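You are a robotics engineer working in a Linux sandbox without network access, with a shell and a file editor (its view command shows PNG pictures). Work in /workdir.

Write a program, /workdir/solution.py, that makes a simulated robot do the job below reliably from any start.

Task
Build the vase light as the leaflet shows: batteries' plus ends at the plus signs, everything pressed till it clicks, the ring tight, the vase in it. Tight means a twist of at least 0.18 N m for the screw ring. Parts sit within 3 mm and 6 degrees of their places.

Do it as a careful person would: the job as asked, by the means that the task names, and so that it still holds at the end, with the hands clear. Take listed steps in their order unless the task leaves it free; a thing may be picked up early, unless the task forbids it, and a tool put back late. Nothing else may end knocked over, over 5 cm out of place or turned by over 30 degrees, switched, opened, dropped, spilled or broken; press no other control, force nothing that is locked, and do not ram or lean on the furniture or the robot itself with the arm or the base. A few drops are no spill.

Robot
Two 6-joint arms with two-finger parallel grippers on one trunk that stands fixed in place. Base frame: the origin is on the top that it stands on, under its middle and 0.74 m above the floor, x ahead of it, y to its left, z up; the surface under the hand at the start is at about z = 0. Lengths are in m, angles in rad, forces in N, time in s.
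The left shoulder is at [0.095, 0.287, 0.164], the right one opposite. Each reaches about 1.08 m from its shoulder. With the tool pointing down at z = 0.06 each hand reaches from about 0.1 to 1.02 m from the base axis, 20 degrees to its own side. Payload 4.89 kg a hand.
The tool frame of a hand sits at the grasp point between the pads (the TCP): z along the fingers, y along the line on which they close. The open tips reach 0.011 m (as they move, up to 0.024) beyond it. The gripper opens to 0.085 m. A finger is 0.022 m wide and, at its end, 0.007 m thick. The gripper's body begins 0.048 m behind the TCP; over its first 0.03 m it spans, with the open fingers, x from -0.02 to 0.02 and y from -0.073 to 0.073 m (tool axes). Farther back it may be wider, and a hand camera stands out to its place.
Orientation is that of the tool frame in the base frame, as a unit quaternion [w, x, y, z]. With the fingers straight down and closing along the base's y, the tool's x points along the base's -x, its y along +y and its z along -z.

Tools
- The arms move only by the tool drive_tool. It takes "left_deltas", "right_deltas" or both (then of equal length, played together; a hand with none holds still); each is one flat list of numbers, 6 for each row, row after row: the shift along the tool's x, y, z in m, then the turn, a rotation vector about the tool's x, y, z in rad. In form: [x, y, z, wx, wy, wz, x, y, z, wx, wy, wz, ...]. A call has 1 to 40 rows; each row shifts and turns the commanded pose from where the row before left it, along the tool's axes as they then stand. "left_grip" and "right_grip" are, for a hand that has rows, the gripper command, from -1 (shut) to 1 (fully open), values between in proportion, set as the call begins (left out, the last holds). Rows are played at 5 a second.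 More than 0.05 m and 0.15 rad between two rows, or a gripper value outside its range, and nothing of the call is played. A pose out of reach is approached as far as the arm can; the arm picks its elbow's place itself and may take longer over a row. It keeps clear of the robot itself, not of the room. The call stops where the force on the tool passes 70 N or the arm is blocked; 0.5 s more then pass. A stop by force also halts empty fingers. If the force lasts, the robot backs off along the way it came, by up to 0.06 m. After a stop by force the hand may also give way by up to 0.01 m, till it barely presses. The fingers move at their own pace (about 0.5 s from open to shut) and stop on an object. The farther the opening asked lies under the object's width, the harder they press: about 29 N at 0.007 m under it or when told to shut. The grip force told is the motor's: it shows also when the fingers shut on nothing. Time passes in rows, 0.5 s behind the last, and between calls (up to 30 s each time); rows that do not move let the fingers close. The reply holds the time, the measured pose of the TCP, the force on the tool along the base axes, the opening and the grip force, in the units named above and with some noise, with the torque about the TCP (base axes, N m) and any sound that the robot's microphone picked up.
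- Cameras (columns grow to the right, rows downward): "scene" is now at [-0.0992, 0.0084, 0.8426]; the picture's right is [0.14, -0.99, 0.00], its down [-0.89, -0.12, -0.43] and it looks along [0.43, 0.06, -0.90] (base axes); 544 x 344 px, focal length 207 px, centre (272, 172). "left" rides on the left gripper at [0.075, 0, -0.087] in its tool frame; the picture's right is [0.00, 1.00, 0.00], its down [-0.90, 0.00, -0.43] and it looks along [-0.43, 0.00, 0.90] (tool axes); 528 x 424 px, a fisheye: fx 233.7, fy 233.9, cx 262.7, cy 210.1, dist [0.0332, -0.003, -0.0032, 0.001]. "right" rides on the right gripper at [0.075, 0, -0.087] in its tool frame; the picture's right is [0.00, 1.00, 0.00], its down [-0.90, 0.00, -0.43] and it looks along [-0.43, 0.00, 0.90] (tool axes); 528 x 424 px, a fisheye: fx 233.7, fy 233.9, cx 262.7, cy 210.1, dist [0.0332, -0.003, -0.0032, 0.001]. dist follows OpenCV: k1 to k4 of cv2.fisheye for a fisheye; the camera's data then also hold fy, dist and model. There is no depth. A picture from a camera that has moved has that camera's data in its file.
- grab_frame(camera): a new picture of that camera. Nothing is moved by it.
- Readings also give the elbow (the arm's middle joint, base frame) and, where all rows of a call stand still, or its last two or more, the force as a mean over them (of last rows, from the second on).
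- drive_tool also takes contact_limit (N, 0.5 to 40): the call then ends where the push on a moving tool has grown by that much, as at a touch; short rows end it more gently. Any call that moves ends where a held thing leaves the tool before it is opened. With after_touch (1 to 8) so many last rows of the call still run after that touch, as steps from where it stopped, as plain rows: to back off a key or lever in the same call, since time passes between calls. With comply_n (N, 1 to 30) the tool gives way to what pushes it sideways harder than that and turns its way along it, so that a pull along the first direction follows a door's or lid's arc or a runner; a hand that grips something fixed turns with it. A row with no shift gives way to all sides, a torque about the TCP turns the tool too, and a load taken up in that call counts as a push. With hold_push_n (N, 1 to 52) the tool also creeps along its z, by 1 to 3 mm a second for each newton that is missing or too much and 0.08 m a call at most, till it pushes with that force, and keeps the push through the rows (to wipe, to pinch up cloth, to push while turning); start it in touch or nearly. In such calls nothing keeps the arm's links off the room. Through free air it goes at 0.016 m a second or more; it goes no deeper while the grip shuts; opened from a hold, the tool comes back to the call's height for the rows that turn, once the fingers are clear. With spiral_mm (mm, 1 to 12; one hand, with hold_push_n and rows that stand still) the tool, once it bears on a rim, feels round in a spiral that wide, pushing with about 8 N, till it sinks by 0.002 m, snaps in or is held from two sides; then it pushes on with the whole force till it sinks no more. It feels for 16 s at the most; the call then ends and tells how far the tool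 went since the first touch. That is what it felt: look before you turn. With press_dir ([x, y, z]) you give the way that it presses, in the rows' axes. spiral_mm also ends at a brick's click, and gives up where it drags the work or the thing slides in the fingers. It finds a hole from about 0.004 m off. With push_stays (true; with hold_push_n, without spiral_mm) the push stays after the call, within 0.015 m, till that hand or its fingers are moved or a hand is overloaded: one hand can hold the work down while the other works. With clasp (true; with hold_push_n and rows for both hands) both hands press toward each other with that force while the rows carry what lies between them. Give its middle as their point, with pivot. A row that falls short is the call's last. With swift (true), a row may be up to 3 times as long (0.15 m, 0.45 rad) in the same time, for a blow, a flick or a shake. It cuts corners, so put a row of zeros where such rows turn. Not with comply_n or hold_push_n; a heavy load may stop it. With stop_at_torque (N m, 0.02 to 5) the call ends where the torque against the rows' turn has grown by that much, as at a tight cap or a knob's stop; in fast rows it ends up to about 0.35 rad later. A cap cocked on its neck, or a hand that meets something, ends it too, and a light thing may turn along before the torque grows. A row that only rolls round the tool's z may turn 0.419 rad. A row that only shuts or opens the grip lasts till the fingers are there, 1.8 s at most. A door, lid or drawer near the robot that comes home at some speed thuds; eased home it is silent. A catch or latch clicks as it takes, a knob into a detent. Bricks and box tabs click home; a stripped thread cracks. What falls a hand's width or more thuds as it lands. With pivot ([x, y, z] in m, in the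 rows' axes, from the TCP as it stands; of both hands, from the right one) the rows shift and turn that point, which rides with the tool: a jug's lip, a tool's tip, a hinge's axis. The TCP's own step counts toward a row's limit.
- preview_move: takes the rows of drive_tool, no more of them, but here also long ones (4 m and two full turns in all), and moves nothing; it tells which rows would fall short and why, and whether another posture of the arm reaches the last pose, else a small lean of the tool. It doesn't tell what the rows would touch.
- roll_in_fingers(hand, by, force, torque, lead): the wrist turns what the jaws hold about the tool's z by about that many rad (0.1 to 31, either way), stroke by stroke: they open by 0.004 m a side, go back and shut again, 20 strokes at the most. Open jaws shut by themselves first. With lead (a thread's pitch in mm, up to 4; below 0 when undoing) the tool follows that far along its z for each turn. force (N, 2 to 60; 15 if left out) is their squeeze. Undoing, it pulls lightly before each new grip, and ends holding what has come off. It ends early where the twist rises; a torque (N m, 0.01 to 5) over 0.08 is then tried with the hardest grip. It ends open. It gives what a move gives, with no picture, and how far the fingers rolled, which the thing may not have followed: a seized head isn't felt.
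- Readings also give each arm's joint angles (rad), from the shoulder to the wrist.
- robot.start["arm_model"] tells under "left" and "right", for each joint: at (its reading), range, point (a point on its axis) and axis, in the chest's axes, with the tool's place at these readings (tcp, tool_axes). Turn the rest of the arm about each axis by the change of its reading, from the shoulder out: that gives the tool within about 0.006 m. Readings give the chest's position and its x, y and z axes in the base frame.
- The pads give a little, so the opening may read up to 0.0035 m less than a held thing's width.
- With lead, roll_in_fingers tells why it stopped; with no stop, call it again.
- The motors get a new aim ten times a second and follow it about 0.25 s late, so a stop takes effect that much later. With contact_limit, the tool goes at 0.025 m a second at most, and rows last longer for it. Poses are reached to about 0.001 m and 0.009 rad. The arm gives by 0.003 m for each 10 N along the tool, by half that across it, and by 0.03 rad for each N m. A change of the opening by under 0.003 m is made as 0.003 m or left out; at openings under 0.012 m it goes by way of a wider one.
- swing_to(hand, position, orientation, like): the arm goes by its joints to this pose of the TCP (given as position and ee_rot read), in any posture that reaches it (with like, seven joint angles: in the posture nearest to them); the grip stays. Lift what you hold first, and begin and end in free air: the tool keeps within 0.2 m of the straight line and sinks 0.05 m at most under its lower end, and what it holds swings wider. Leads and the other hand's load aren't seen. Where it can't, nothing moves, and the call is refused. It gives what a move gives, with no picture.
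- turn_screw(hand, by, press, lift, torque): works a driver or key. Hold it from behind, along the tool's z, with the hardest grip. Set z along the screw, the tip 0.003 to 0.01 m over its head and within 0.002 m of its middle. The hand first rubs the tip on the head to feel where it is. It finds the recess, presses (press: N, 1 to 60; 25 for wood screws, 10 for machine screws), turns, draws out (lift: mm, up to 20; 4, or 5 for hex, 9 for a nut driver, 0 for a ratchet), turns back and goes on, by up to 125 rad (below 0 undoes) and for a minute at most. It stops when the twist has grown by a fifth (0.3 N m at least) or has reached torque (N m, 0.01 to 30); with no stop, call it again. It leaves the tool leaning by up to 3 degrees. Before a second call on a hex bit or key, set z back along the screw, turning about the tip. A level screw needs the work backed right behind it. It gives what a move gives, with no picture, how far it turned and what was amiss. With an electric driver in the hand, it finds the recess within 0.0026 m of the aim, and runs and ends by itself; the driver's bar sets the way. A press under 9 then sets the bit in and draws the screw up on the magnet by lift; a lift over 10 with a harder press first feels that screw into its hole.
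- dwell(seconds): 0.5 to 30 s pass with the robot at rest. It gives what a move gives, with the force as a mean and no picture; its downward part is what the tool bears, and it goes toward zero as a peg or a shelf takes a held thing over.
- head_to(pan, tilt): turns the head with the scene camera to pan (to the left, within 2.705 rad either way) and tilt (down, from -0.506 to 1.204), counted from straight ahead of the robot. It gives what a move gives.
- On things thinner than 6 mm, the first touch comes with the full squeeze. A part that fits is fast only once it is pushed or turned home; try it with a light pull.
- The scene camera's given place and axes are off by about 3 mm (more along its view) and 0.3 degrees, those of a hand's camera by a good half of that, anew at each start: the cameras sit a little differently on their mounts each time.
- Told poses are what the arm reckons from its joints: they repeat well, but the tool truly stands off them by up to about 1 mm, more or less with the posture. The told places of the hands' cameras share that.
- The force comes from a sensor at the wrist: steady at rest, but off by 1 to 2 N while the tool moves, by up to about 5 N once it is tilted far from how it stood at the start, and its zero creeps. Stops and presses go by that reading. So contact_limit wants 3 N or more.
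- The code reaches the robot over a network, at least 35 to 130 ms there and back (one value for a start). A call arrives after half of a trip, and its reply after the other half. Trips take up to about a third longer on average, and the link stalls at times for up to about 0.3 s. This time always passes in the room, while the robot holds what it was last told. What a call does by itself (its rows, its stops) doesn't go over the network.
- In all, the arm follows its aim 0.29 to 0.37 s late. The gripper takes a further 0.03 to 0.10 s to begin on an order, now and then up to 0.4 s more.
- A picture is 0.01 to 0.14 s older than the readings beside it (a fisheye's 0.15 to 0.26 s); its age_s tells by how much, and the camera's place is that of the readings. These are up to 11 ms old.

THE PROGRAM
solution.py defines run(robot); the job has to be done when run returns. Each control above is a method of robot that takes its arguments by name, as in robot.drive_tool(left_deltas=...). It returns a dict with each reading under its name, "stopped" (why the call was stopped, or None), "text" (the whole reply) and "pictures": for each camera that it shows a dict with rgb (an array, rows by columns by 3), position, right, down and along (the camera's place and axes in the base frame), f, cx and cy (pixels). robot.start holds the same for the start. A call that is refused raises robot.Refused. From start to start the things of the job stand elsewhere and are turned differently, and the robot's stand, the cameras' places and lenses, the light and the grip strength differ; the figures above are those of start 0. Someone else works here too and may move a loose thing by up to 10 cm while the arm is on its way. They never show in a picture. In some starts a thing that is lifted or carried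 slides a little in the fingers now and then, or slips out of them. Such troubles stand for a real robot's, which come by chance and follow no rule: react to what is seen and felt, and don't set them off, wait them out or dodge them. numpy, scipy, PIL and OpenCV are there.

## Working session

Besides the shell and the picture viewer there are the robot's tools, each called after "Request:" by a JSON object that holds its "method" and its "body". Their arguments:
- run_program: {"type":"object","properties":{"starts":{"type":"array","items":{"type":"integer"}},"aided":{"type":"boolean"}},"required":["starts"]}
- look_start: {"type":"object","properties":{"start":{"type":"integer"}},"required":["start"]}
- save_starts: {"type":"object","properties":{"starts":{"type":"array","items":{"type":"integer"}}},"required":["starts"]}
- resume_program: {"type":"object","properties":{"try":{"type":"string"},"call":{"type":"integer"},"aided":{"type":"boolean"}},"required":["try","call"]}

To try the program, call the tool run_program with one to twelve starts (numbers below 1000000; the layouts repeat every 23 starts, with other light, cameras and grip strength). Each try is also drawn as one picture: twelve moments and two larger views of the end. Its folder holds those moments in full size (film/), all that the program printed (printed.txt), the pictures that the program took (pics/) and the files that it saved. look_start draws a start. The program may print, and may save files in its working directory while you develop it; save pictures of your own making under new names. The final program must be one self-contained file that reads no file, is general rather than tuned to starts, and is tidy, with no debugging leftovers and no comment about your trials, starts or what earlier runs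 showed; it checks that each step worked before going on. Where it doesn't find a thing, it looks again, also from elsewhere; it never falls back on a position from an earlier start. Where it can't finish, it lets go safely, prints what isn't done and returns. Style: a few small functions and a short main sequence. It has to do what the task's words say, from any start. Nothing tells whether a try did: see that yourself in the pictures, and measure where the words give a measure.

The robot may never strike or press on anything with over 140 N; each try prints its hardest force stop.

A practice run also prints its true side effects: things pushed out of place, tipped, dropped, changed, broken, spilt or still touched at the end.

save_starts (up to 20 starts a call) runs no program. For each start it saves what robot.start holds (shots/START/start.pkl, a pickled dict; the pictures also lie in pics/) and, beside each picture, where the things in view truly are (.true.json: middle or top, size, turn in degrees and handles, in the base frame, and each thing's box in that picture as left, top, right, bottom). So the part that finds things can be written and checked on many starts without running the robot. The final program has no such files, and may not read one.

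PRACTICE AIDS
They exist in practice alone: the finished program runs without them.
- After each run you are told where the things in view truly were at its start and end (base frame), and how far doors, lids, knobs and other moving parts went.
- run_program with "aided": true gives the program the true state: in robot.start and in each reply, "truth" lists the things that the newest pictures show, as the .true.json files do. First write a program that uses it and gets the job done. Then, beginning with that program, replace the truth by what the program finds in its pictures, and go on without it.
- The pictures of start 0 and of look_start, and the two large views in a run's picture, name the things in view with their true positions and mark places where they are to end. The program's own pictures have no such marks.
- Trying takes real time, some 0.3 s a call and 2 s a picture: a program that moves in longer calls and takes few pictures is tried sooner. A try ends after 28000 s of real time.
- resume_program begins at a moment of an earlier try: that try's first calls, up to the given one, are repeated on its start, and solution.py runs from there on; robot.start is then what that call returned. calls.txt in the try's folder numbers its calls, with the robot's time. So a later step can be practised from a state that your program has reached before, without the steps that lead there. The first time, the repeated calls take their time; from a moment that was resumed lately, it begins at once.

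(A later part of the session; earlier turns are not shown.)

```bash
cd /workdir && cat src/e_arm.py
```

```text
# ---------------------------------------------------------------------------- moving an arm

HOVER, NEAR = 0.15, 0.045  # how far behind its goal the tool stands for a first and a last look
STIFFNESS = 2700
OVER_CLUTTER = (pose(), (4.0, 4.0, 0.11), 0.0)
FOLDS = [(-0.1, 1.7), (-0.5, 1.9), (0.2, 1.3), (-0.15, 2.0), (0.2, 1.65)]  # lift and elbow of a waiting arm
RANDOM = np.random.default_rng(0)


def backed(tool, by):
    return tool @ pose(z=-by)


def approach(tool):
    return np.array([backed(tool, by) for by in np.linspace(HOVER, 0, 5)])


class Arm:
    def __init__(self, robot, hand, room):
        self.robot, self.hand, self.room = robot, hand, room
        self.reading = robot.start
        self.aim = self.tool
        self.opening = self.read("gripper_width")
        self.other = None       # the other arm
        self.load = None        # the part in the fingers
        self.held = None        # its pose in the tool's frame
        self.mount = None       # how the camera truly sits, once measured
        self.clicked = False
        self.barred = np.full((1, 6), np.inf)   # joints that turned out not to be reachable
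        self.retreat = None     # its shoulder and upper arm, turned as far out of the other's way as they go

    def read(self, name):
        return np.array(self.reading[f"{self.hand}_{name}"])

    @property
    def tool(self):
        return frame(self.read("position"), Rotation.from_quat(np.roll(self.read("ee_rot"), -1)).as_matrix())

    def spheres(self, tools=None):
        joints = joints_at(self.hand, self.aim[None] if tools is None else tools)
        return arm_shape(self.hand, joints, self.opening, self.load)[1]

    def drive(self, poses=(), opening=None, rest=0, **options):
        """Plays the poses as rows; tells whether the call was stopped on the way."""
        poses = np.array([self.aim, *poses])
        poses = np.concatenate([poses, poses[[-1] * rest]])
        if opening is not None:
            self.opening = opening
            options[f"{self.hand}_grip"] = float(np.clip(opening / 0.0425 - 1, -1, 1))
        for first in range(0, len(poses) - 1, 40):
            leg = poses[first:first + 41]
            options[f"{self.hand}_deltas"] = step_between(leg[:-1], leg[1:]).ravel().tolist()
            self.reading = self.robot.drive_tool(**options)
            self.clicked |= any(word in self.reading["text"] for word in ("snap", "click"))
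            self.aim = leg[-1]
            if "on the row's line" in self.reading["text"]:
                way = step_between(leg[0], leg[-1])[:3]
                self.aim = stepped(leg[0], np.r_[way * (step_between(leg[0], self.tool)[:3] @ way) / (way @ way), 0, 0, 0])
            elif self.reading["stopped"] or self.falls_short() or "commanded pose" in self.reading["text"]:
                self.aim = self.tool
            if self.reading["stopped"]:
                return True
        return False

    def falls_short(self):
        """Whether the tool stands farther off its aim than the force on it explains."""
        return norm(step_between(self.aim, self.tool)[:3]) > 0.005 + norm(self.read("contact_force")) / STIFFNESS

    def follow(self, poses, opening=None):
        """A move through free air, which has to arrive with its load."""
        for _ in range(2):
            stopped = self.drive(poses, opening, rest=2)
            self.check_grip()
            short = norm(step_between(poses[-1], self.tool)[:3])
            if short < 0.003:
                return
            self.aim, poses = self.tool, line(self.tool, poses[-1])
            if stopped or short > 0.02:
                break
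        self.barred = np.vstack([self.barred, joints_at(self.hand, poses[-1])])
        raise Trouble(f"the {self.hand} hand did not arrive")

    def check_grip(self):
        part = self.load
        if part and abs(self.read("gripper_width") - self.opening) > 0.004:
            self.load = None
            self.room.lost(part, self.tool)
            raise Trouble(f"the {part.name} is not in the fingers")

    def move(self, goal, opening=None):
        self.follow(line(self.aim, goal), opening)

    def rise(self, height):
        """Goes straight up till the TCP is at least this high."""
        if self.aim[2, 3] < height - 0.001:
            self.move(pose(z=height - self.aim[2, 3]) @ self.aim)

    def settle(self, goal):
        """Moves to the goal and takes out the last fraction of a millimetre across the tool."""
        self.move(goal)
        for _ in range(2):
            error = step_between(self.tool, goal)
            if norm(error[:2]) > 0.0004:
                self.move(self.aim @ pose(*error[:2], yaw=error[5]))

    def feel(self, depth, force=5.0, spacing=0.003):
        """Goes straight ahead by up to this depth; tells whether it met this force, and eases off."""
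        stopped = self.drive(line(self.aim, backed(self.aim, -depth), spacing), contact_limit=force)
        push = -self.read("contact_force") @ self.aim[:3, 2]
        if push > 8:
            self.drive([backed(self.aim, (push - 3) / STIFFNESS)])
        return stopped or push > force / 2

    def clearance(self, joints, blocks, opening, load=None, other=None):
        """For each row of joints, the room that the arm has; below 0 where it can't stand so."""
        spheres = arm_shape(self.hand, np.nan_to_num(joints), opening, load)[1]
        other = self.other.retreat if other is None else other
        gaps = [gap_to_blocks(spheres[:, COLUMN.stop:], blocks),
                gap_to_spheres(spheres[:, COLUMN.stop:], other) - 0.02,
                gap_to_spheres(spheres[:, HAND], spheres[:, TRUNK]) - 0.037]
        return np.where(((joints >= JOINT_LOW) & (joints <= JOINT_HIGH)).all(1), np.min(gaps, 0), -1.0)

    def route(self, goal, margin, other):
        """Joint waypoints to the goal that pass over the table's things and by the other spheres, or None."""
        blocks = self.room.blocks()

        def room_at(joints):
            above = gap_to_blocks(arm_shape(self.hand, np.nan_to_num(joints), self.opening, self.load)[1][:, HAND], [OVER_CLUTTER])
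            return np.minimum(above, self.clearance(joints, blocks, self.opening, self.load, other))

        ends = joints_at(self.hand, np.array([self.aim, goal]))
        room_at_ends = room_at(ends)
        if gap_to_spheres(self.spheres(goal[None])[:, COLUMN.stop:], other)[0] < 0.02:
            return None

        def is_clear(joints):
            from_ends = cdist(joints * JOINT_COST, ends * JOINT_COST)
            return room_at(joints) > np.minimum(margin, (room_at_ends - 0.003 + 0.03 * from_ends).min(1))

        vias = ends[RANDOM.integers(2, size=300)] + RANDOM.normal(size=(300, 6)) * [0.6, 0.4, 0.5, 0, 0, 0.8]
        raised = joints_at(self.hand, np.array([pose(z=z) @ tool for z in (0.06, 0.15) for tool in (self.aim, goal)]))
        vias = np.vstack([np.nan_to_num(raised), vias])
        nodes = np.vstack([ends, vias[is_clear(vias)]])
        cost = cdist(nodes * JOINT_COST, nodes * JOINT_COST) + 0.15
        for _ in range(150):
            distance, previous = dijkstra(cost, indices=1, return_predecessors=True)
            if np.isinf(distance[0]):
                break
            path = [0]
            while path[-1] != 1:
                path.append(previous[path[-1]])
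            blocked = [(a, b) for a, b in zip(path, path[1:])
                       if not is_clear(np.linspace(nodes[a], nodes[b], int(cost[a, b] / 0.04))).all()]
            if not blocked:
                return nodes[path]
            for a, b in blocked:
                cost[a, b] = cost[b, a] = np.inf
        return None

    def run_route(self, waypoints, opening=None):
        poses = []
        for a, b in zip(waypoints, waypoints[1:]):
            tools = arm_shape(self.hand, np.linspace(a, b, 400))[0]
            steps = step_between(tools[:-1], tools[1:])
            rows = np.cumsum(np.maximum(norm(steps[:, :3], axis=1) / 0.043, norm(steps[:, 3:], axis=1) / 0.13))
            count = int(rows[-1]) + 1
            poses += [*tools[1 + np.searchsorted(rows, rows[-1] * np.arange(1, count) / count)], tools[-1], tools[-1]]
        self.follow(poses[:-1], opening)

    def stands(self):
        """Rows of joints at which this arm can wait, from turned inward to as far outward as it gets."""
        stands, here = [], joints_at(self.hand, self.aim)
        for heading in np.linspace(-0.8, 2.8, 19) * SIDE[self.hand]:
            folds = np.array([[heading, lift, elbow, 0, 0, here[5]] for lift, elbow in FOLDS])
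            free = self.clearance(folds, self.room.blocks(), self.opening, self.load, self.other.spheres()[0, COLUMN]) > 0.012
            if not free.any() and (heading - here[0]) * SIDE[self.hand] > 0:
                break
            stands += list(folds[free])
        return np.array(stands or [here])

    def stand_aside(self, spheres, wanted=0.06):
        """Takes this arm away from the spheres, if it is nearer than wanted; tells whether it is clear of them."""
        gap = gap_to_spheres(self.spheres(), spheres)[0]
        if gap < wanted:
            stands, other = self.stands(), self.other.spheres()[0]
            tools, shapes = arm_shape(self.hand, stands, self.opening, self.load)
            away = gap_to_spheres(shapes[:, COLUMN.stop:], spheres)
            merit = np.minimum(away, wanted + 0.08) - 0.02 * norm((stands - joints_at(self.hand, self.aim)) * JOINT_COST, axis=1)
            merit += np.minimum(self.clearance(stands, self.room.blocks(), self.opening, self.load, other), 0.05)
            routes = (self.route(tools[i], 0.008, other) for i in np.argsort(-merit)[:5] if away[i] > gap + 0.01)
            waypoints = next((route for route in routes if route is not None), None)
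            if waypoints is not None:
                self.run_route(waypoints)
        return gap_to_spheres(self.spheres()[:, COLUMN.stop:], spheres)[0] > 0.025

    def travel(self, tools, opening=None):
        """Goes to the first of these poses, with the other arm out of the way of them all."""
        needed = joints_at(self.hand, np.array(tools))
        for margin in (0.02, 0.01, 0.005, 0.002):
            spheres = arm_shape(self.hand, needed, self.opening, self.load)[1][:, COLUMN.stop:].reshape(-1, 4)
            if not self.other.stand_aside(spheres):
                self.stand_aside(self.other.spheres()[0], 0.25)
                self.other.stand_aside(spheres)
            waypoints = self.route(tools[0], margin, self.other.spheres()[0])
            if waypoints is not None:
                return self.run_route(waypoints, opening)
            waypoints = self.route(tools[0], margin, self.other.retreat)
            if waypoints is not None:
                needed = np.vstack([needed, *np.linspace(waypoints[:-1], waypoints[1:], 8)])
        self.barred = np.vstack([self.barred, needed[0]])
        raise Trouble(f"the {self.hand} arm finds no free way")

    def rate(self, tools, blocks, opening):
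        """How well each of these poses, and the way down to it, suits this arm; -inf if not at all."""
        joints = joints_at(self.hand, np.concatenate([approach(tool) for tool in tools]))
        room = self.clearance(joints, blocks, opening)
        room[cdist(np.nan_to_num(joints), self.barred).min(1) < 0.15] = -1
        room = room.reshape(len(tools), -1).min(1)
        joints = np.nan_to_num(joints.reshape(len(tools), -1, 6)[:, 0])
        way = norm((joints - joints_at(self.hand, self.aim)) * JOINT_COST, axis=1)
        stretch = np.maximum(1.0 - joints[:, 2], 0)
        return np.where(room > 0.002, np.minimum(room, 0.03) / 0.01 - way - 2 * stretch, -np.inf)
```

```bash
cd /workdir && cat src/f_job.py
```

```text
# ---------------------------------------------------------------------------- choosing grips and places

def grips(part, lean=0.0, across=False):
    """Poses of the TCP in the part's frame; across also gives those over the handle's length."""
    count = 24 if part.handle[0] == part.handle[1] else 4 if across and part == COVER else 2
    return pose(*part.grip_at) @ spins(count) @ pose(z=-0.016, pitch=lean) @ pose(z=0.016) @ TOOL_DOWN


def rate_picks(arm, part, place, tools):
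    blocks = arm.room.blocks(without=[part, PLINTH] if place[2, 3] > 0.01 else [part])
    return arm.rate(place @ tools, blocks, max(part.opening_for(tool) for tool in tools))


def rate_seats(arm, part, plinth, tools):
    beside = [(other.on(plinth), other.size, other.corner) for other in STEPS[STEPS.index(COVER):STEPS.index(part)]
              if other.seat[:2] != part.seat[:2]]
    merit = arm.rate(part.on(plinth) @ tools, arm.room.blocks(without=[PLINTH, part]) + beside, part.width_in(tools[0]) + 0.012)
    return np.min([np.roll(merit, k) for k in range(6)], 0) if part == RING else merit  # the ring needs room to be turned


def can_seat(arms, part, plinth):
    return any(np.isfinite(rate_seats(arm, part, plinth, grips(part))).any() for arm in arms)


def direct_grip(arms, part, place, plinth):
    """The arm and the grip that can both take the part from this place and seat it, or None."""
    options = []
    for arm in arms:
        seats = rate_seats(arm, part, plinth, grips(part))
        merit = rate_picks(arm, part, place, grips(part)) + (seats if part.kind == "battery" else seats.max())
        merit += RANDOM.uniform(0, 0.5, len(merit)) + 1.5 * (arm.mount is not None)
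        options.append((merit.max(), arm, grips(part)[merit.argmax()]))
    merit, arm, grip = max(options, key=lambda option: option[0])
    return (arm, grip) if np.isfinite(merit) else None


def any_grip(arms, part, place):
    """The arm and the most upright grip that can take the part from this place."""
    for lean in (0, 0.2, 0.35, 0.5):
        tools = np.concatenate([grips(part, lean, across=True), grips(part, -lean, across=True)])
        merit = np.array([rate_picks(arm, part, place, tools) for arm in arms])
        if np.isfinite(merit).any():
            which, i = np.unravel_index(np.argmax(merit + RANDOM.uniform(0, 0.5, merit.shape)), merit.shape)
            return arms[which], tools[i]
    raise Trouble(f"no hand gets at the {part.name}")


def free_spot(arm, suits=lambda spot: True):
    """A bare place on the table, near the hand, where it can set its load down and that suits."""
    part = arm.load
    spots = [pose(*(arm.aim[:2, 3] + RANDOM.normal(0, 0.25, 2)), 0, RANDOM.uniform(-np.pi, np.pi)) for _ in range(2000)]
    for spot in sorted(spots, key=lambda spot: apart(spot, arm.aim)):
        if arm.room.is_bare(spot, part, 0.04) and rate_picks(arm, part, spot, inv(arm.held)[None])[0] > -2 and suits(spot):
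            return spot
    raise Trouble(f"there is no free place for the {part.name}")


def plan_shift(arms):
    """An arm, a grip and a short, free slide of the plinth after which all parts can be seated."""
    room = arms[0].room
    start = room.places[PLINTH]
    batteries = [part for part, place in room.places.items() if part.kind == "battery"
                 and any(np.isfinite(rate_picks(arm, part, place, grips(part))).any() for arm in arms)]

    def suits(plinth):
        return (all(direct_grip(arms, part, room.places[part], plinth) for part in batteries)
                and all(can_seat(arms, part, plinth) for part in STEPS if part not in room.fitted))

    slides = RANDOM.normal(0, [0.08, 0.08, 0.7], (1500, 3))
    for x, y, yaw in sorted(slides, key=lambda slide: norm(slide * [1, 1, 0.06])):
        way = line(start, start @ pose(x, y, yaw=yaw))
        if room.can_slide(way) and suits(way[-1]) and suits(start @ pose(0.7 * x, 0.7 * y, yaw=0.7 * yaw)):
            for arm in arms:
                merit = np.min([rate_picks(arm, PLINTH, place, grips(PLINTH)) for place in (start, *way)], 0)
                if np.isfinite(merit).any():
                    return arm, grips(PLINTH)[merit.argmax()], way[-1]
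    raise Trouble("the plinth stands where the hands can't work on it")


# ---------------------------------------------------------------------------- taking and putting down

def home_in(arm, thing, goal, opening=None):
    """Comes down to just short of goal(), looking at the thing twice; False if the thing has been moved."""
    if arm.mount is None and not arm.load:
        arm.room.calibrate(arm)
    planned = goal()
    arm.travel(approach(planned), opening)
    for height in (HOVER, NEAR):
        if height == NEAR:
            arm.move(backed(goal(), NEAR))
        if not arm.room.locate(arm, thing) or norm(step_between(planned, goal()) * [1, 1, 1, 0.1, 0.1, 0.1]) > 0.025:
            arm.rise(planned[2, 3] + HOVER)
            return False
    return True


def take(arm, part, grip):
    """Grips the part; False if it is not where it was."""
    room = arm.room
    if not home_in(arm, part, lambda: room.places[part] @ grip, part.opening_for(grip)):
        return False
    goal = room.places[part] @ grip
    arm.settle(backed(goal, 0.03))
    arm.feel(0.03, spacing=0.004)
    short = step_between(arm.tool, goal)[2]
    if short > 0.009:
        raise Trouble(f"the fingers don't get down beside the {part.name}")
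    arm.drive(opening=0.0, rest=1)
    arm.opening, arm.load, arm.held = part.width_in(grip), part, inv(goal) @ room.places.pop(part)
    arm.check_grip()
    return True


def release(arm, rise):
    part = arm.load
    arm.room.places[part] = arm.tool @ arm.held
    arm.load = None
    arm.drive(opening=arm.opening + (0.006 if part.kind == "battery" else 0.012), rest=1)
    arm.move(backed(arm.aim, rise))


def set_down(arm, spot):
    goal = spot @ inv(arm.held)
    arm.travel(approach(goal))
    arm.move(pose(z=0.025) @ goal)
    arm.drive(line(arm.aim, pose(z=-0.006) @ goal, 0.002), contact_limit=4)
    arm.check_grip()
    arm.held = inv(arm.tool) @ spot
    release(arm, HOVER)


def shift_plinth(arms):
    arm, grip, goal = plan_shift(arms)
    if take(arm, PLINTH, grip):
        arm.drive(line(arm.aim, goal @ inv(arm.held), 0.012), rest=2)
        release(arm, HOVER)
        arm.room.locate(arm, PLINTH)


def fetch(arms, part):
    """Ends with the part in a hand that can seat it; what stands awkwardly is first moved."""
    room = arms[0].room
    for _ in range(8):
        place, plinth = room.search(arms, part), room.search(arms, PLINTH)
        plan = direct_grip(arms, part, place, plinth)
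        arm, grip = plan or any_grip(arms, part, place)
        if not plan and (part.kind == "battery" and grip[2, 2] < -0.99 or not can_seat(arms, part, plinth)):
            shift_plinth(arms)
        elif take(arm, part, grip):
            arm.move(backed(arm.aim, HOVER))
            if plan:
                return arm
            set_down(arm, free_spot(arm, lambda spot: direct_grip(arms, part, spot, plinth)))
    raise Trouble(f"the {part.name} could not be picked up")


# ---------------------------------------------------------------------------- fitting

def bring_over_seat(arm):
    """Carries the load to just over its seat; gives the TCP's pose with the part at home."""
    room, part = arm.room, arm.load
    turns = spins(24 if part.is_round else 2 if part == COVER else 1)
    for _ in range(4):
        plinth = room.search([arm], PLINTH)
        merit = rate_seats(arm, part, plinth, turns @ inv(arm.held))
        if part == RING:
            merit += 3 * np.nan_to_num(joints_at(arm.hand, part.on(plinth) @ turns @ inv(arm.held))[:, 5])
        if np.isinf(merit).all():
            set_down(arm, free_spot(arm))
            break

        def home():
            return part.on(room.places[PLINTH]) @ turns[merit.argmax()] @ inv(arm.held)

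        if home_in(arm, PLINTH, home):
            return home()
    raise Trouble(f"the {part.name} can't be brought over its place")


def press_home(arm, part):
    """Presses a part that lies loosely in its place with the shut fingertips."""
    top = part.on(arm.room.places[PLINTH])[:3, 3] + (part.size[2] + FINGERTIPS) * UP
    arm.drive(opening=0.0, rest=1)
    arm.settle(frame(top + (part.rests + 0.006) * UP, arm.aim[:3, :3]))
    arm.feel(part.rests + 0.021, 30, 0.0012)
    arm.move(frame(top + 0.03 * UP, arm.aim[:3, :3]))


def seat(arm):
    room, part = arm.room, arm.load
    home = bring_over_seat(arm)
    arm.settle(backed(home, 0.022))
    arm.clicked = False
    touched = arm.feel(0.028, 5, 0.002)
    arm.check_grip()
    high = step_between(arm.tool, home)[2]
    print(part.name, "touch", (step_between(arm.tool, home)[:3] * 1000).round(1), touched)
    if not (touched or arm.clicked) or high > part.rests + 0.004:
        raise Trouble(f"the {part.name} does not go in")
    if part.rests and not arm.clicked:
        arm.feel(high + 0.012, 22, 0.0012)
        print(part.name, "pressed", (step_between(arm.tool, home)[:3] * 1000).round(1), arm.clicked)
    if part == RING and not any(run_down(arm) and tighten(arm) for _ in range(2)):
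        print("NO CLICK ring not tight")
    room.fitted.append(part)
    release(arm, NEAR)
    del room.places[part]
    room.locate(arm, PLINTH)
    if part.rests and not arm.clicked:
        print("NO CLICK", part.name)
        press_home(arm, part)
        print("NO CLICK, pressed", arm.clicked)
    arm.rise(home[2, 3] + HOVER)


def roll_range(arm):
    """How far the hand can roll back and ahead where it stands."""
    angles = np.linspace(-6, 6, 121)
    joints = joints_at(arm.hand, arm.aim) - np.outer(angles, np.eye(6)[5])
    room = arm.clearance(joints, arm.room.blocks(without=[PLINTH]), arm.opening + 0.012, other=arm.other.spheres()[0])
    blocked = angles[room < min(0.001, room[60] - 0.002)]
    return blocked[blocked < 0].max(initial=-6) + 0.1, blocked[blocked > 0].min(initial=6) - 0.1


def run_down(arm):
    """Turns the ring, which stands on its thread, stroke by stroke till it meets its stop; False if it meets none."""
    start, turned, angle = arm.aim, 0.0, 0.0
    first, last = roll_range(arm)

    def turn_to(goal, pace, press, **options):
        stroke = np.linspace(angle, goal, int(abs(goal - angle) / pace) + 2)[1:]
        sunk = np.minimum(turned + np.maximum(stroke - angle, 0), THREAD_ANGLE) * THREAD_PITCH / (2 * np.pi)
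        stopped = arm.drive([start @ pose(z=z + press, yaw=a) for a, z in zip(stroke, sunk)], **options)
        return joints_at(arm.hand, start)[5] - joints_at(arm.hand, arm.aim)[5], stopped

    for _ in range(40):
        if angle > last - 0.3:
            arm.drive(opening=RING.handle[0] + 0.012, rest=1)
            angle, _ = turn_to(first, 0.4, 0)
            arm.drive(opening=0.0, rest=1)
            arm.opening = RING.handle[0]
        quick = THREAD_ANGLE - 1.3 - turned
        goal, pace = (min(last, angle + quick), 0.3) if quick > 0.3 else (last, 0.08)
        now, stopped = turn_to(goal, pace, 0.0015, stop_at_torque=0.12)
        turned, angle = turned + now - angle, now
        print("ring", round(turned, 2), round(angle, 2), arm.read("moment"), arm.read("contact_force"))
        if stopped and (last - angle > 0.3 or turned > THREAD_ANGLE + 4):
            return True
        if turned > THREAD_ANGLE + 6:
            break
    return False


def tighten(arm):
    """Twists the ring in small steps, bearing down on it so that the plinth stays."""
    arm.drive([backed(arm.aim, -0.005)], rest=2)
    for _ in range(7):
        arm.drive([arm.aim @ pose(yaw=0.04)], rest=2)
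        print("tighten", arm.read("moment"), arm.read("contact_force"))
        if arm.read("moment")[2] > 0.32:
            break
    twist = arm.read("moment")[2]
    arm.drive([backed(arm.aim, 0.005)])
    return twist > 0.25


def back_off(arms):
    for arm in arms:
        if arm.aim[2, 3] < 0.13 and not arm.load and arm.read("grasp_force") > 5:
            arm.drive(opening=min(arm.read("gripper_width") + 0.008, 0.085), rest=1)
        arm.rise(0.2)


def fit(arms, part):
    for attempt in range(4):
        try:
            return seat(next((arm for arm in arms if arm.load), None) or fetch(arms, part))
        except Trouble as trouble:
            print(f"{part.name}: {trouble}")
            back_off(arms)
            if part in arms[0].room.fitted:
                return
    raise Trouble(f"the {part.name} is not in its place")


def run(robot):
    room = Room(robot)
    arms = [Arm(robot, hand, room) for hand in SIDE]
    arms[0].other, arms[1].other = arms[1], arms[0]
    try:
        for arm in arms:
            arm.move(pose(z=0.1) @ arm.aim)
        room.survey(arms)
        for part in STEPS:
            fit(arms, part)
    except Trouble as trouble:
        print("Not done:", trouble)
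```

```bash
cd /workdir && ls runs | tail -12; grep -n -B8 -A6 "does not go in" runs/019_start76/log.txt | head -90 | cut -c1-230
```

```text
017_start4
018_start4
019_start101
019_start104
019_start121
019_start126
019_start143
019_start155
019_start165
019_start205
019_start48
019_start76
159-#136 pic left plinth ['home_in', 'bring_over_seat', 'seat']
160-      in hand diffuser cap [ 0.4  0.2 18.6] tilt 0 size [0.041, 0.041, 0.015] [0.192, 0.207]
161-#137 t204 l move<home_in<bring_over_seat n5 [0.3123, 0.2839, 0.1128] F [0.1, 0.0, -0.1] w 0.0403 32.7
162-#138 pic left plinth ['home_in', 'bring_over_seat', 'seat']
163-      in hand diffuser cap [ 1.  -0.4 17.8] tilt 0 size [0.041, 0.041, 0.015] [0.087, 0.102]
164-#139 t206 l move<settle<seat n3 [0.3127, 0.2837, 0.0903] F [0.1, 0.0, 0.1] w 0.0403 32.9
165-#140 t208 l feel<seat n14 [0.3126, 0.2839, 0.0765] F [-0.4, 0.3, -0.3] w 0.0403 33.0 stopped in row 9 (left hand): the force on the tool changed by as much as was asked; the commanded pose now lies on the row's line, as far al
166-diffuser cap touch [ 0.  -0.1  8.5] True
167:diffuser cap: the diffuser cap does not go in
168-#141 t210 l move<rise<back_off n6 [0.3129, 0.2833, 0.2002] F [0.0, 0.3, -1.0] w 0.0403 32.9
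169-#142 t212 l travel<home_in<bring_over_seat n3 [0.3128, 0.2832, 0.2179] F [0.1, -0.1, -1.0] w 0.0403 32.5
170-#143 pic left plinth ['home_in', 'bring_over_seat', 'seat']
171-      in hand diffuser cap [ 0.2 -0.1 17.9] tilt 0 size [0.041, 0.041, 0.015] [0.192, 0.207]
172-#144 t213 l move<home_in<bring_over_seat n5 [0.3122, 0.2835, 0.1135] F [-0.1, -0.2, 0.0] w 0.0403 32.5
173-#145 pic left plinth ['home_in', 'bring_over_seat', 'seat']
174-      in hand diffuser cap [ 0.7 -0.6 17.5] tilt 0 size [0.041, 0.041, 0.015] [0.088, 0.103]
175-#146 t215 l move<settle<seat n3 [0.3129, 0.2836, 0.0904] F [-0.1, -0.2, 0.1] w 0.0403 33.1
176-#147 t217 l feel<seat n14 [0.3127, 0.2838, 0.0767] F [0.0, 0.4, 0.4] w 0.0403 32.6 stopped in row 9 (left hand): the force on the tool changed by as much as was asked; the commanded pose now lies on the row's line, as far alon
177-diffuser cap touch [-0.1 -0.1  8.7] True
178:diffuser cap: the diffuser cap does not go in
179-#148 t219 l move<rise<back_off n6 [0.3127, 0.2835, 0.2001] F [0.2, -0.3, -1.2] w 0.0403 33.0
180-#149 t220 l travel<home_in<bring_over_seat n3 [0.3128, 0.2836, 0.2183] F [0.0, -0.1, -0.8] w 0.0403 32.8
181-#150 pic left plinth ['home_in', 'bring_over_seat', 'seat']
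182-      in hand diffuser cap [ 0.6 -0.  18.3] tilt 0 size [0.041, 0.041, 0.015] [0.192, 0.208]
183-#151 t222 l move<home_in<bring_over_seat n5 [0.3125, 0.283, 0.1134] F [-0.1, 0.0, -0.2] w 0.0403 32.2
184-#152 pic left plinth ['home_in', 'bring_over_seat', 'seat']
185-      in hand diffuser cap [ 1.1 -0.2 18.4] tilt 0 size [0.041, 0.041, 0.015] [0.088, 0.103]
186-#153 t224 l move<settle<seat n3 [0.3125, 0.2836, 0.0902] F [0.0, 0.0, 0.1] w 0.0403 33.0
187-#154 t226 l feel<seat n14 [0.3124, 0.2836, 0.0762] F [-0.1, 0.8, -0.6] w 0.0403 32.6 stopped in row 10 (left hand): the force on the tool changed by as much as was asked; the commanded pose now lies on the row's line, as far a
188-diffuser cap touch [-0.2 -0.4  8.2] True
189:diffuser cap: the diffuser cap does not go in
190-#155 t228 l move<rise<back_off n6 [0.3131, 0.2833, 0.2005] F [-0.1, 0.0, -1.0] w 0.0403 31.7
191-#156 t229 l travel<home_in<bring_over_seat n3 [0.313, 0.2833, 0.2182] F [-0.1, -0.3, -0.9] w 0.0403 32.8
192-#157 pic left plinth ['home_in', 'bring_over_seat', 'seat']
193-      in hand diffuser cap [ 0.2  0.1 18.2] tilt 0 size [0.041, 0.041, 0.015] [0.192, 0.208]
194-#158 t231 l move<home_in<bring_over_seat n5 [0.312, 0.2836, 0.1137] F [0.5, 0.0, 0.2] w 0.0403 32.8
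195-#159 pic left plinth ['home_in', 'bring_over_seat', 'seat']
196-      in hand diffuser cap [ 0.5  0.2 18.7] tilt 0 size [0.041, 0.041, 0.015] [0.088, 0.103]
197-#160 t232 l move<settle<seat n3 [0.3125, 0.2835, 0.0906] F [0.1, 0.0, 0.3] w 0.0403 32.9
198-#161 t234 l move<settle<seat n3 [0.3135, 0.2841, 0.0904] F [0.1, -0.1, 0.2] w 0.0403 32.6
199-#162 t235 l move<settle<seat n3 [0.3127, 0.2834, 0.0905] F [0.1, 0.1, 0.1] w 0.0403 32.8
200-#163 t238 l feel<seat n14 [0.3125, 0.2838, 0.0764] F [0.0, 0.2, -0.6] w 0.0403 32.1 stopped in row 10 (left hand): the force on the tool changed by as much as was asked; the commanded pose now lies on the row's line, as far al
201-diffuser cap touch [-0.  -0.3  8.4] True
202:diffuser cap: the diffuser cap does not go in
203-#164 t239 l move<rise<back_off n6 [0.3124, 0.2835, 0.2004] F [0.2, -0.3, -0.9] w 0.0403 32.7
204-Not done: the diffuser cap is not in its place
205-cpu 6.9
```

```bash
cd /workdir && grep -n -B6 -A2 "don't get down\|did not arrive" runs/019_start121/log.txt | head -50 | cut -c1-330; echo; grep -n -B4 -A2 "don't get down" runs/019_start205/log.txt | head -30 | cut -c1-330
```

```text
171-      moved lamp puck ([0.256, 0.317, 0.086], -104.0, 0) -> ([0.256, 0.317, 0.041], -104.0, 0)
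172-#149 t246 r move<rise<seat n5 [0.2566, 0.3173, 0.2166] F [0.3, -0.4, -0.7] w 0.0444 0.0
173-#150 t247 l stand_aside<travel<home_in n3 [-0.3196, 0.6967, 0.3321] F [0.2, 0.7, -0.4] w 0.026 0.1
174-#151 t250 r travel<home_in<take n11 [0.0347, 0.2754, 0.1727] F [0.7, 0.1, -0.4] w 0.0596 0.0
175-#152 pic right diffuser cap ['home_in', 'take', 'fetch']
176-#153 t252 r move<home_in<take n5 [0.0456, 0.2867, 0.0951] F [0.6, -0.2, -0.1] w 0.0596 0.1 right hand out of reach, approached as far as the arm can: row 3 (row 3: the arm would meet the robot's body; short by 0.026 m and 0.0 rad)
177:diffuser cap: the right hand did not arrive
178-#154 t254 r move<rise<back_off n5 [0.0455, 0.2869, 0.201] F [0.4, 0.5, -1.5] w 0.0596 0.1
179-#155 t255 l stand_aside<travel<home_in n3 [-0.3196, 0.6967, 0.3321] F [0.1, 0.9, -0.4] w 0.026 0.0
180-#156 t257 r travel<home_in<take n5 [0.0424, 0.2702, 0.1731] F [1.1, 0.9, -0.2] w 0.0596 0.2
181-#157 pic right diffuser cap ['home_in', 'take', 'fetch']
182-#158 t259 r move<home_in<take n5 [0.0515, 0.2878, 0.0701] F [0.7, 0.3, -0.1] w 0.0596 0.0
183-#159 pic right diffuser cap ['home_in', 'take', 'fetch']
184-#160 t260 r move<settle<take n3 [0.0535, 0.2906, 0.0574] F [0.1, 0.7, -0.3] w 0.0596 0.0
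185-#161 t261 r feel<take<fetch n8 [0.0535, 0.2905, 0.0574] F [0.0, 0.5, 0.0] w 0.0596 0.1 right hand out of reach, approached as far as the arm can: row 1 (row 1: the arm would meet the robot's body; short by 0.004 m and 0.0 rad)
186:diffuser cap: the fingers don't get down beside the diffuser cap
187-#162 t263 r move<rise<back_off n6 [0.0539, 0.2906, 0.1999] F [1.2, 0.1, -0.9] w 0.0596 0.1
188-#163 t264 l stand_aside<travel<home_in n3 [-0.3196, 0.6967, 0.3321] F [0.3, 0.9, -0.3] w 0.026 0.0
189-#164 t266 r travel<home_in<take n3 [0.0427, 0.27, 0.1722] F [0.9, 0.8, -0.4] w 0.0596 0.0
190-#165 pic right diffuser cap ['home_in', 'take', 'fetch']
191-#166 t268 r move<home_in<take n5 [0.0519, 0.2881, 0.0698] F [0.4, 0.3, 0.0] w 0.0596 0.2
192-#167 pic right diffuser cap ['home_in', 'take', 'fetch']
193-#168 t269 r move<settle<take n3 [0.0532, 0.2904, 0.0568] F [0.7, 0.4, -0.2] w 0.0596 0.0
194-#169 t270 r feel<take<fetch n8 [0.0532, 0.2904, 0.0568] F [0.9, 0.2, -0.4] w 0.0596 0.1 right hand out of reach, approached as far as the arm can: row 1 (row 1: the arm would meet the robot's body; short by 0.004 m and 0.0 rad)
195:diffuser cap: the fingers don't get down beside the diffuser cap
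196-#170 t272 r move<rise<back_off n6 [0.0533, 0.2904, 0.2001] F [0.6, 0.3, -1.4] w 0.0596 0.1
197-#171 t273 l stand_aside<travel<home_in n3 [-0.3196, 0.6967, 0.3321] F [0.3, 0.8, -0.5] w 0.026 0.1
198-#172 t276 r travel<home_in<take n11 [0.0753, 0.271, 0.1722] F [0.7, 0.4, -0.3] w 0.0596 0.0
199-#173 pic right diffuser cap ['home_in', 'take', 'fetch']
200-#174 t278 r move<home_in<take n5 [0.0645, 0.2884, 0.0696] F [1.2, 0.2, -0.3] w 0.0596 0.1
201-#175 pic right diffuser cap ['home_in', 'take', 'fetch']
202-#176 t280 r move<settle<take n3 [0.063, 0.291, 0.055] F [1.4, 0.2, -0.1] w 0.0596 0.1
203-#177 t281 r feel<take<fetch n8 [0.0621, 0.293, 0.0428] F [1.1, 0.4, -0.2] w 0.0596 0.0 right hand out of reach, approached as far as the arm can: row 5 (row 5: the arm would meet the robot's body; short by 0.004 m and 0.0 rad)
204:diffuser cap: the fingers don't get down beside the diffuser cap
205-#178 t283 r move<rise<back_off n6 [0.0615, 0.2934, 0.2] F [0.9, 0.5, -1.6] w 0.0596 0.0
206-Not done: the diffuser cap is not in its place

200-#172 t296 r move<home_in<take n5 [0.0854, 0.2809, 0.0729] F [0.0, 0.4, 0.3] w 0.0736 0.0
201-#173 pic right screw ring ['home_in', 'take', 'fetch']
202-#174 t297 r move<settle<take n3 [0.0852, 0.2809, 0.058] F [0.4, 0.0, 0.4] w 0.0736 0.1
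203-#175 t299 r feel<take<fetch n8 [0.0854, 0.2811, 0.0482] F [-0.1, 0.0, 0.7] w 0.0736 0.1 right hand out of reach, approached as far as the arm can: row 4 (row 4: the arm would meet the robot's body; short by 0.004 m and 0.0 rad)
204:screw ring: the fingers don't get down beside the screw ring
205-#176 t301 r move<rise<back_off n6 [0.0851, 0.2809, 0.2002] F [0.3, 0.4, -0.3] w 0.0736 0.0
206-#177 t302 l stand_aside<travel<home_in n3 [-0.285, 0.6853, 0.2344] F [-0.1, -0.5, 0.1] w 0.0532 0.0
--
211-#182 t307 r move<settle<take n3 [0.0851, 0.2805, 0.0581] F [0.1, -0.1, 0.8] w 0.0736 0.0
212-#183 t308 r move<settle<take n3 [0.0851, 0.2804, 0.058] F [0.4, -0.2, 0.9] w 0.0736 0.0
213-#184 t309 r move<settle<take n3 [0.0844, 0.2816, 0.0578] F [0.0, 0.1, 0.4] w 0.0736 0.0
214-#185 t311 r feel<take<fetch n8 [0.0846, 0.2817, 0.0487] F [0.1, 0.0, 0.3] w 0.0736 0.0 right hand out of reach, approached as far as the arm can: row 4 (row 4: the arm would meet the robot's body; short by 0.004 m and 0.0 rad)
215:screw ring: the fingers don't get down beside the screw ring
216-#186 t313 r move<rise<back_off n6 [0.0848, 0.282, 0.2006] F [0.5, 0.4, -0.5] w 0.0736 0.1
217-#187 t314 l stand_aside<travel<home_in n3 [-0.285, 0.6853, 0.2344] F [0.1, -0.5, 0.2] w 0.0532 0.0
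--
221-#191 pic right screw ring ['home_in', 'take', 'fetch']
222-#192 t318 r move<settle<take n3 [0.0855, 0.2813, 0.0582] F [0.5, 0.1, 0.3] w 0.0736 0.0
223-#193 t320 r move<settle<take n3 [0.0848, 0.2807, 0.0582] F [0.2, -0.1, 0.4] w 0.0736 0.0
224-#194 t321 r feel<take<fetch n8 [0.0848, 0.2807, 0.0479] F [0.4, 0.2, 0.8] w 0.0736 0.0 right hand out of reach, approached as far as the arm can: row 4 (row 4: the arm would meet the robot's body; short by 0.004 m and 0.0 rad)
225:screw ring: the fingers don't get down beside the screw ring
226-#195 t323 r move<rise<back_off n6 [0.0845, 0.2806, 0.1996] F [0.2, 0.4, -0.6] w 0.0736 0.1
227-#196 t325 l stand_aside<travel<home_in n3 [-0.285, 0.6853, 0.2344] F [-0.1, -0.5, 0.2] w 0.0532 0.0
--
230-#199 t328 r move<home_in<take n5 [0.0848, 0.2812, 0.0724] F [0.3, 0.2, 0.7] w 0.0736 0.0
231-#200 pic right screw ring ['home_in', 'take', 'fetch']
232-#201 t329 r move<settle<take n3 [0.0849, 0.2813, 0.0584] F [0.4, 0.2, 0.5] w 0.0736 0.0
233-#202 t331 r feel<take<fetch n8 [0.0847, 0.2813, 0.048] F [0.2, 0.5, 0.9] w 0.0736 0.0 right hand out of reach, approached as far as the arm can: row 4 (row 4: the arm would meet the robot's body; short by 0.004 m and 0.0 rad)
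234:screw ring: the fingers don't get down beside the screw ring
235-#203 t332 r move<rise<back_off n6 [0.0852, 0.2813, 0.2004] F [0.6, 0.7, -0.3] w 0.0736 0.0
```

```bash
cd /workdir && sed -n 120,160p runs/019_start76/log.txt | cut -c1-260; grep -h " touch \| pressed " runs/019_start*/log.txt | sort | awk '{print}' | cut -c1-80 | column -c 200 | head -70
```

```text
#102 t156 l travel<home_in<take n11 [0.276, 0.043, 0.1874] F [0.5, 0.6, -0.4] w 0.0499 0.1
#103 pic left lamp puck ['home_in', 'take', 'fetch']
#104 t158 l move<home_in<take n5 [0.276, 0.0432, 0.0823] F [0.2, -0.1, 0.2] w 0.0499 0.1
#105 pic left lamp puck ['home_in', 'take', 'fetch']
#106 t160 l move<settle<take n3 [0.2764, 0.0428, 0.0667] F [-0.2, 0.0, 0.0] w 0.0499 0.0
#107 t161 l move<settle<take n3 [0.2764, 0.0428, 0.0668] F [-0.3, 0.2, 0.1] w 0.0499 0.2
#108 t162 l move<settle<take n3 [0.2751, 0.043, 0.0666] F [0.2, 0.1, -0.2] w 0.0499 0.0
#109 t165 l feel<take<fetch n8 [0.2752, 0.0426, 0.0369] F [-0.1, -0.1, 0.3] w 0.0499 0.1
#110 t166 l take<fetch n1 [0.2751, 0.0426, 0.037] F [0.1, 0.1, 0.2] w 0.0317 33.3
#111 t168 l move<fetch n6 [0.2752, 0.0434, 0.1874] F [0.0, 0.0, -0.9] w 0.0317 32.7
#112 t171 l travel<home_in<bring_over_seat n9 [0.3125, 0.2831, 0.2172] F [0.1, -0.3, -0.3] w 0.0317 32.3
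#113 pic left plinth ['home_in', 'bring_over_seat', 'seat']
      in hand lamp puck [-0.7 -0.8 25.2] tilt 0 size [0.032, 0.032, 0.023] [0.181, 0.204]
#114 t173 l move<home_in<bring_over_seat n5 [0.3127, 0.2836, 0.112] F [-0.1, 0.0, -0.8] w 0.0317 32.2
#115 pic left plinth ['home_in', 'bring_over_seat', 'seat']
      in hand lamp puck [-0.3 -0.4 25. ] tilt 0 size [0.032, 0.032, 0.023] [0.075, 0.099]
#116 t174 l move<settle<seat n3 [0.3131, 0.2835, 0.0892] F [0.0, 0.3, 0.1] w 0.0317 32.2
#117 t175 l move<settle<seat n3 [0.3131, 0.2835, 0.0892] F [0.3, 0.3, -0.1] w 0.0317 32.8
#118 t177 l move<settle<seat n3 [0.3124, 0.2843, 0.0892] F [0.2, 0.3, -0.1] w 0.0317 32.9
#119 t179 l feel<seat n14 [0.3127, 0.2836, 0.0739] F [0.2, 0.0, -3.3] w 0.0317 33.3 stopped in row 10 (left hand): the force on the tool changed by as much as was asked; the commanded pose now lies on the row's line, as far along as t
lamp puck touch [-0.3 -0.1  6.9] True
#120 t183 l feel<seat n16 [0.3126, 0.2838, 0.0667] F [-0.6, 0.2, 1.3] w 0.0317 32.2 heard: snap stopped in row 14 (left hand): the force on the tool changed by as much as was asked; the commanded pose now lies on the row's line, as far along as t
lamp puck pressed [-0.  -0.2 -0.3] True
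#121 t184 l release<seat n1 [0.3126, 0.2838, 0.0666] F [-0.1, -0.1, 0.1] w 0.0445 0.1
#122 t185 l move<release<seat n4 [0.312, 0.2839, 0.1115] F [0.3, -0.2, -0.9] w 0.0445 0.1
#123 pic left plinth ['seat']
      moved lamp puck ([0.313, 0.284, 0.087], -133.0, 0) -> ([0.313, 0.284, 0.041], -133.0, 0)
#124 t187 l move<rise<seat n5 [0.3124, 0.2842, 0.2165] F [0.1, 0.2, -1.3] w 0.0445 0.0
#125 t189 l travel<home_in<take n6 [0.4136, 0.1755, 0.1754] F [-0.1, 0.3, 0.2] w 0.0595 0.1
#126 pic left diffuser cap ['home_in', 'take', 'fetch']
#127 t191 l move<home_in<take n5 [0.414, 0.1761, 0.0707] F [-0.1, 0.2, 0.1] w 0.0595 0.1
#128 pic left diffuser cap ['home_in', 'take', 'fetch']
#129 t192 l move<settle<take n3 [0.4147, 0.1754, 0.0558] F [0.1, 0.3, 0.0] w 0.0595 0.0
#130 t194 l move<settle<take n3 [0.4133, 0.1756, 0.0556] F [0.2, 0.2, 0.2] w 0.0595 0.0
#131 t195 l move<settle<take n3 [0.414, 0.1763, 0.0555] F [-0.3, -0.2, 0.0] w 0.0595 0.0
#132 t197 l feel<take<fetch n8 [0.4139, 0.1762, 0.026] F [-0.3, 0.1, 0.2] w 0.0595 0.2
#133 t199 l take<fetch n1 [0.4139, 0.1762, 0.0261] F [0.0, 0.1, 0.0] w 0.0403 32.6
#134 t201 l move<fetch n6 [0.4143, 0.1766, 0.1754] F [0.1, 0.0, -0.8] w 0.0403 32.7
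#135 t203 l travel<home_in<bring_over_seat n6 [0.3131, 0.2835, 0.2176] F [0.3, -0.4, -0.3] w 0.0403 32.8
#136 pic left plinth ['home_in', 'bring_over_seat', 'seat']
      in hand diffuser cap [ 0.4  0.2 18.6] tilt 0 size [0.041, 0.041, 0.015] [0.192, 0.207]bash: column: command not found
```

```bash
cd /workdir && for d in runs/019_start* runs/016_start*; do echo "$d: $(grep -h " touch " $d/log.txt | grep -i "cap\|knob\|vase\|ring" | sed 's/diffuser //;s/dimmer //;s/screw //;s/ touch//;s/True/T/;s/  */ /g' | tr '\n' ';')"; done; grep -h -A1 "feel<seat" runs/019_start76/log.txt | grep -B1 "cap touch" | head -3 | cut -c1-500
```

```text
runs/019_start101: cap [-0.2 0.3 1.2] T;ring [ 0.2 0. -0.1] T;knob [0.1 0.5 9.1] T;knob [-0. 0.1 8.2] T;knob [ 0. -0.3 1.6] T;vase [-0.2 0.1 -0.7] T;
runs/019_start104: 
runs/019_start121: 
runs/019_start126: cap [ 0.1 -0.2 0.7] T;ring [-0.7 0.2 0.1] T;knob [0.1 0.6 1. ] T;vase [-0.1 -0.4 -0.4] T;
runs/019_start143: cap [ 0.4 -0.1 8.1] T;cap [-0.6 0.2 -0.5] T;ring [-0.1 -0.5 -0.4] T;knob [ 0.1 -0.1 1.6] T;vase [ 0. 0.1 -0.2] T;
runs/019_start155: cap [-0.4 -0.5 0.5] T;ring [-0.2 0.1 0.1] T;knob [-0.1 0. 2.6] T;vase [ 0.6 -0.1 0.2] T;
runs/019_start165: cap [-0.2 -0. 0.9] T;ring [-0.5 -0.3 0.6] T;knob [ 0.1 -0.2 7.7] T;knob [-0.3 -0.3 1.1] T;vase [-0. -0. -0.6] T;
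runs/019_start205: cap [ 0.6 0.1 -0.3] T;
runs/019_start48: 
runs/019_start76: cap [ 0. -0.1 8.5] T;cap [-0.1 -0.1 8.7] T;cap [-0.2 -0.4 8.2] T;cap [-0. -0.3 8.4] T;
runs/016_start1: cap [ 0.1 -0.3 0.1];ring [-0.2 -0.2 -0. ];knob [ 0.2 -0.1 0.6];vase [ 0.9 -0.1 -0.3];
runs/016_start12: 
runs/016_start3: cap [ 0.4 -0.4 -0. ];ring [0.5 0.3 0. ];knob [-0.1 -0.6 9.9];vase [-0.2 -0.2 0. ];
runs/016_start4: cap [-0.1 -0.5 0.2];ring [-0.2 0.4 -0.2];knob [ 0.2 -0.1 9. ];vase [0.6 0.1 0.2];
runs/016_start5: 
runs/016_start6: 
#140 t208 l feel<seat n14 [0.3126, 0.2839, 0.0765] F [-0.4, 0.3, -0.3] w 0.0403 33.0 stopped in row 9 (left hand): the force on the tool changed by as much as was asked; the commanded pose now lies on the row's line, as far along as th
diffuser cap touch [ 0.  -0.1  8.5] True
--
```

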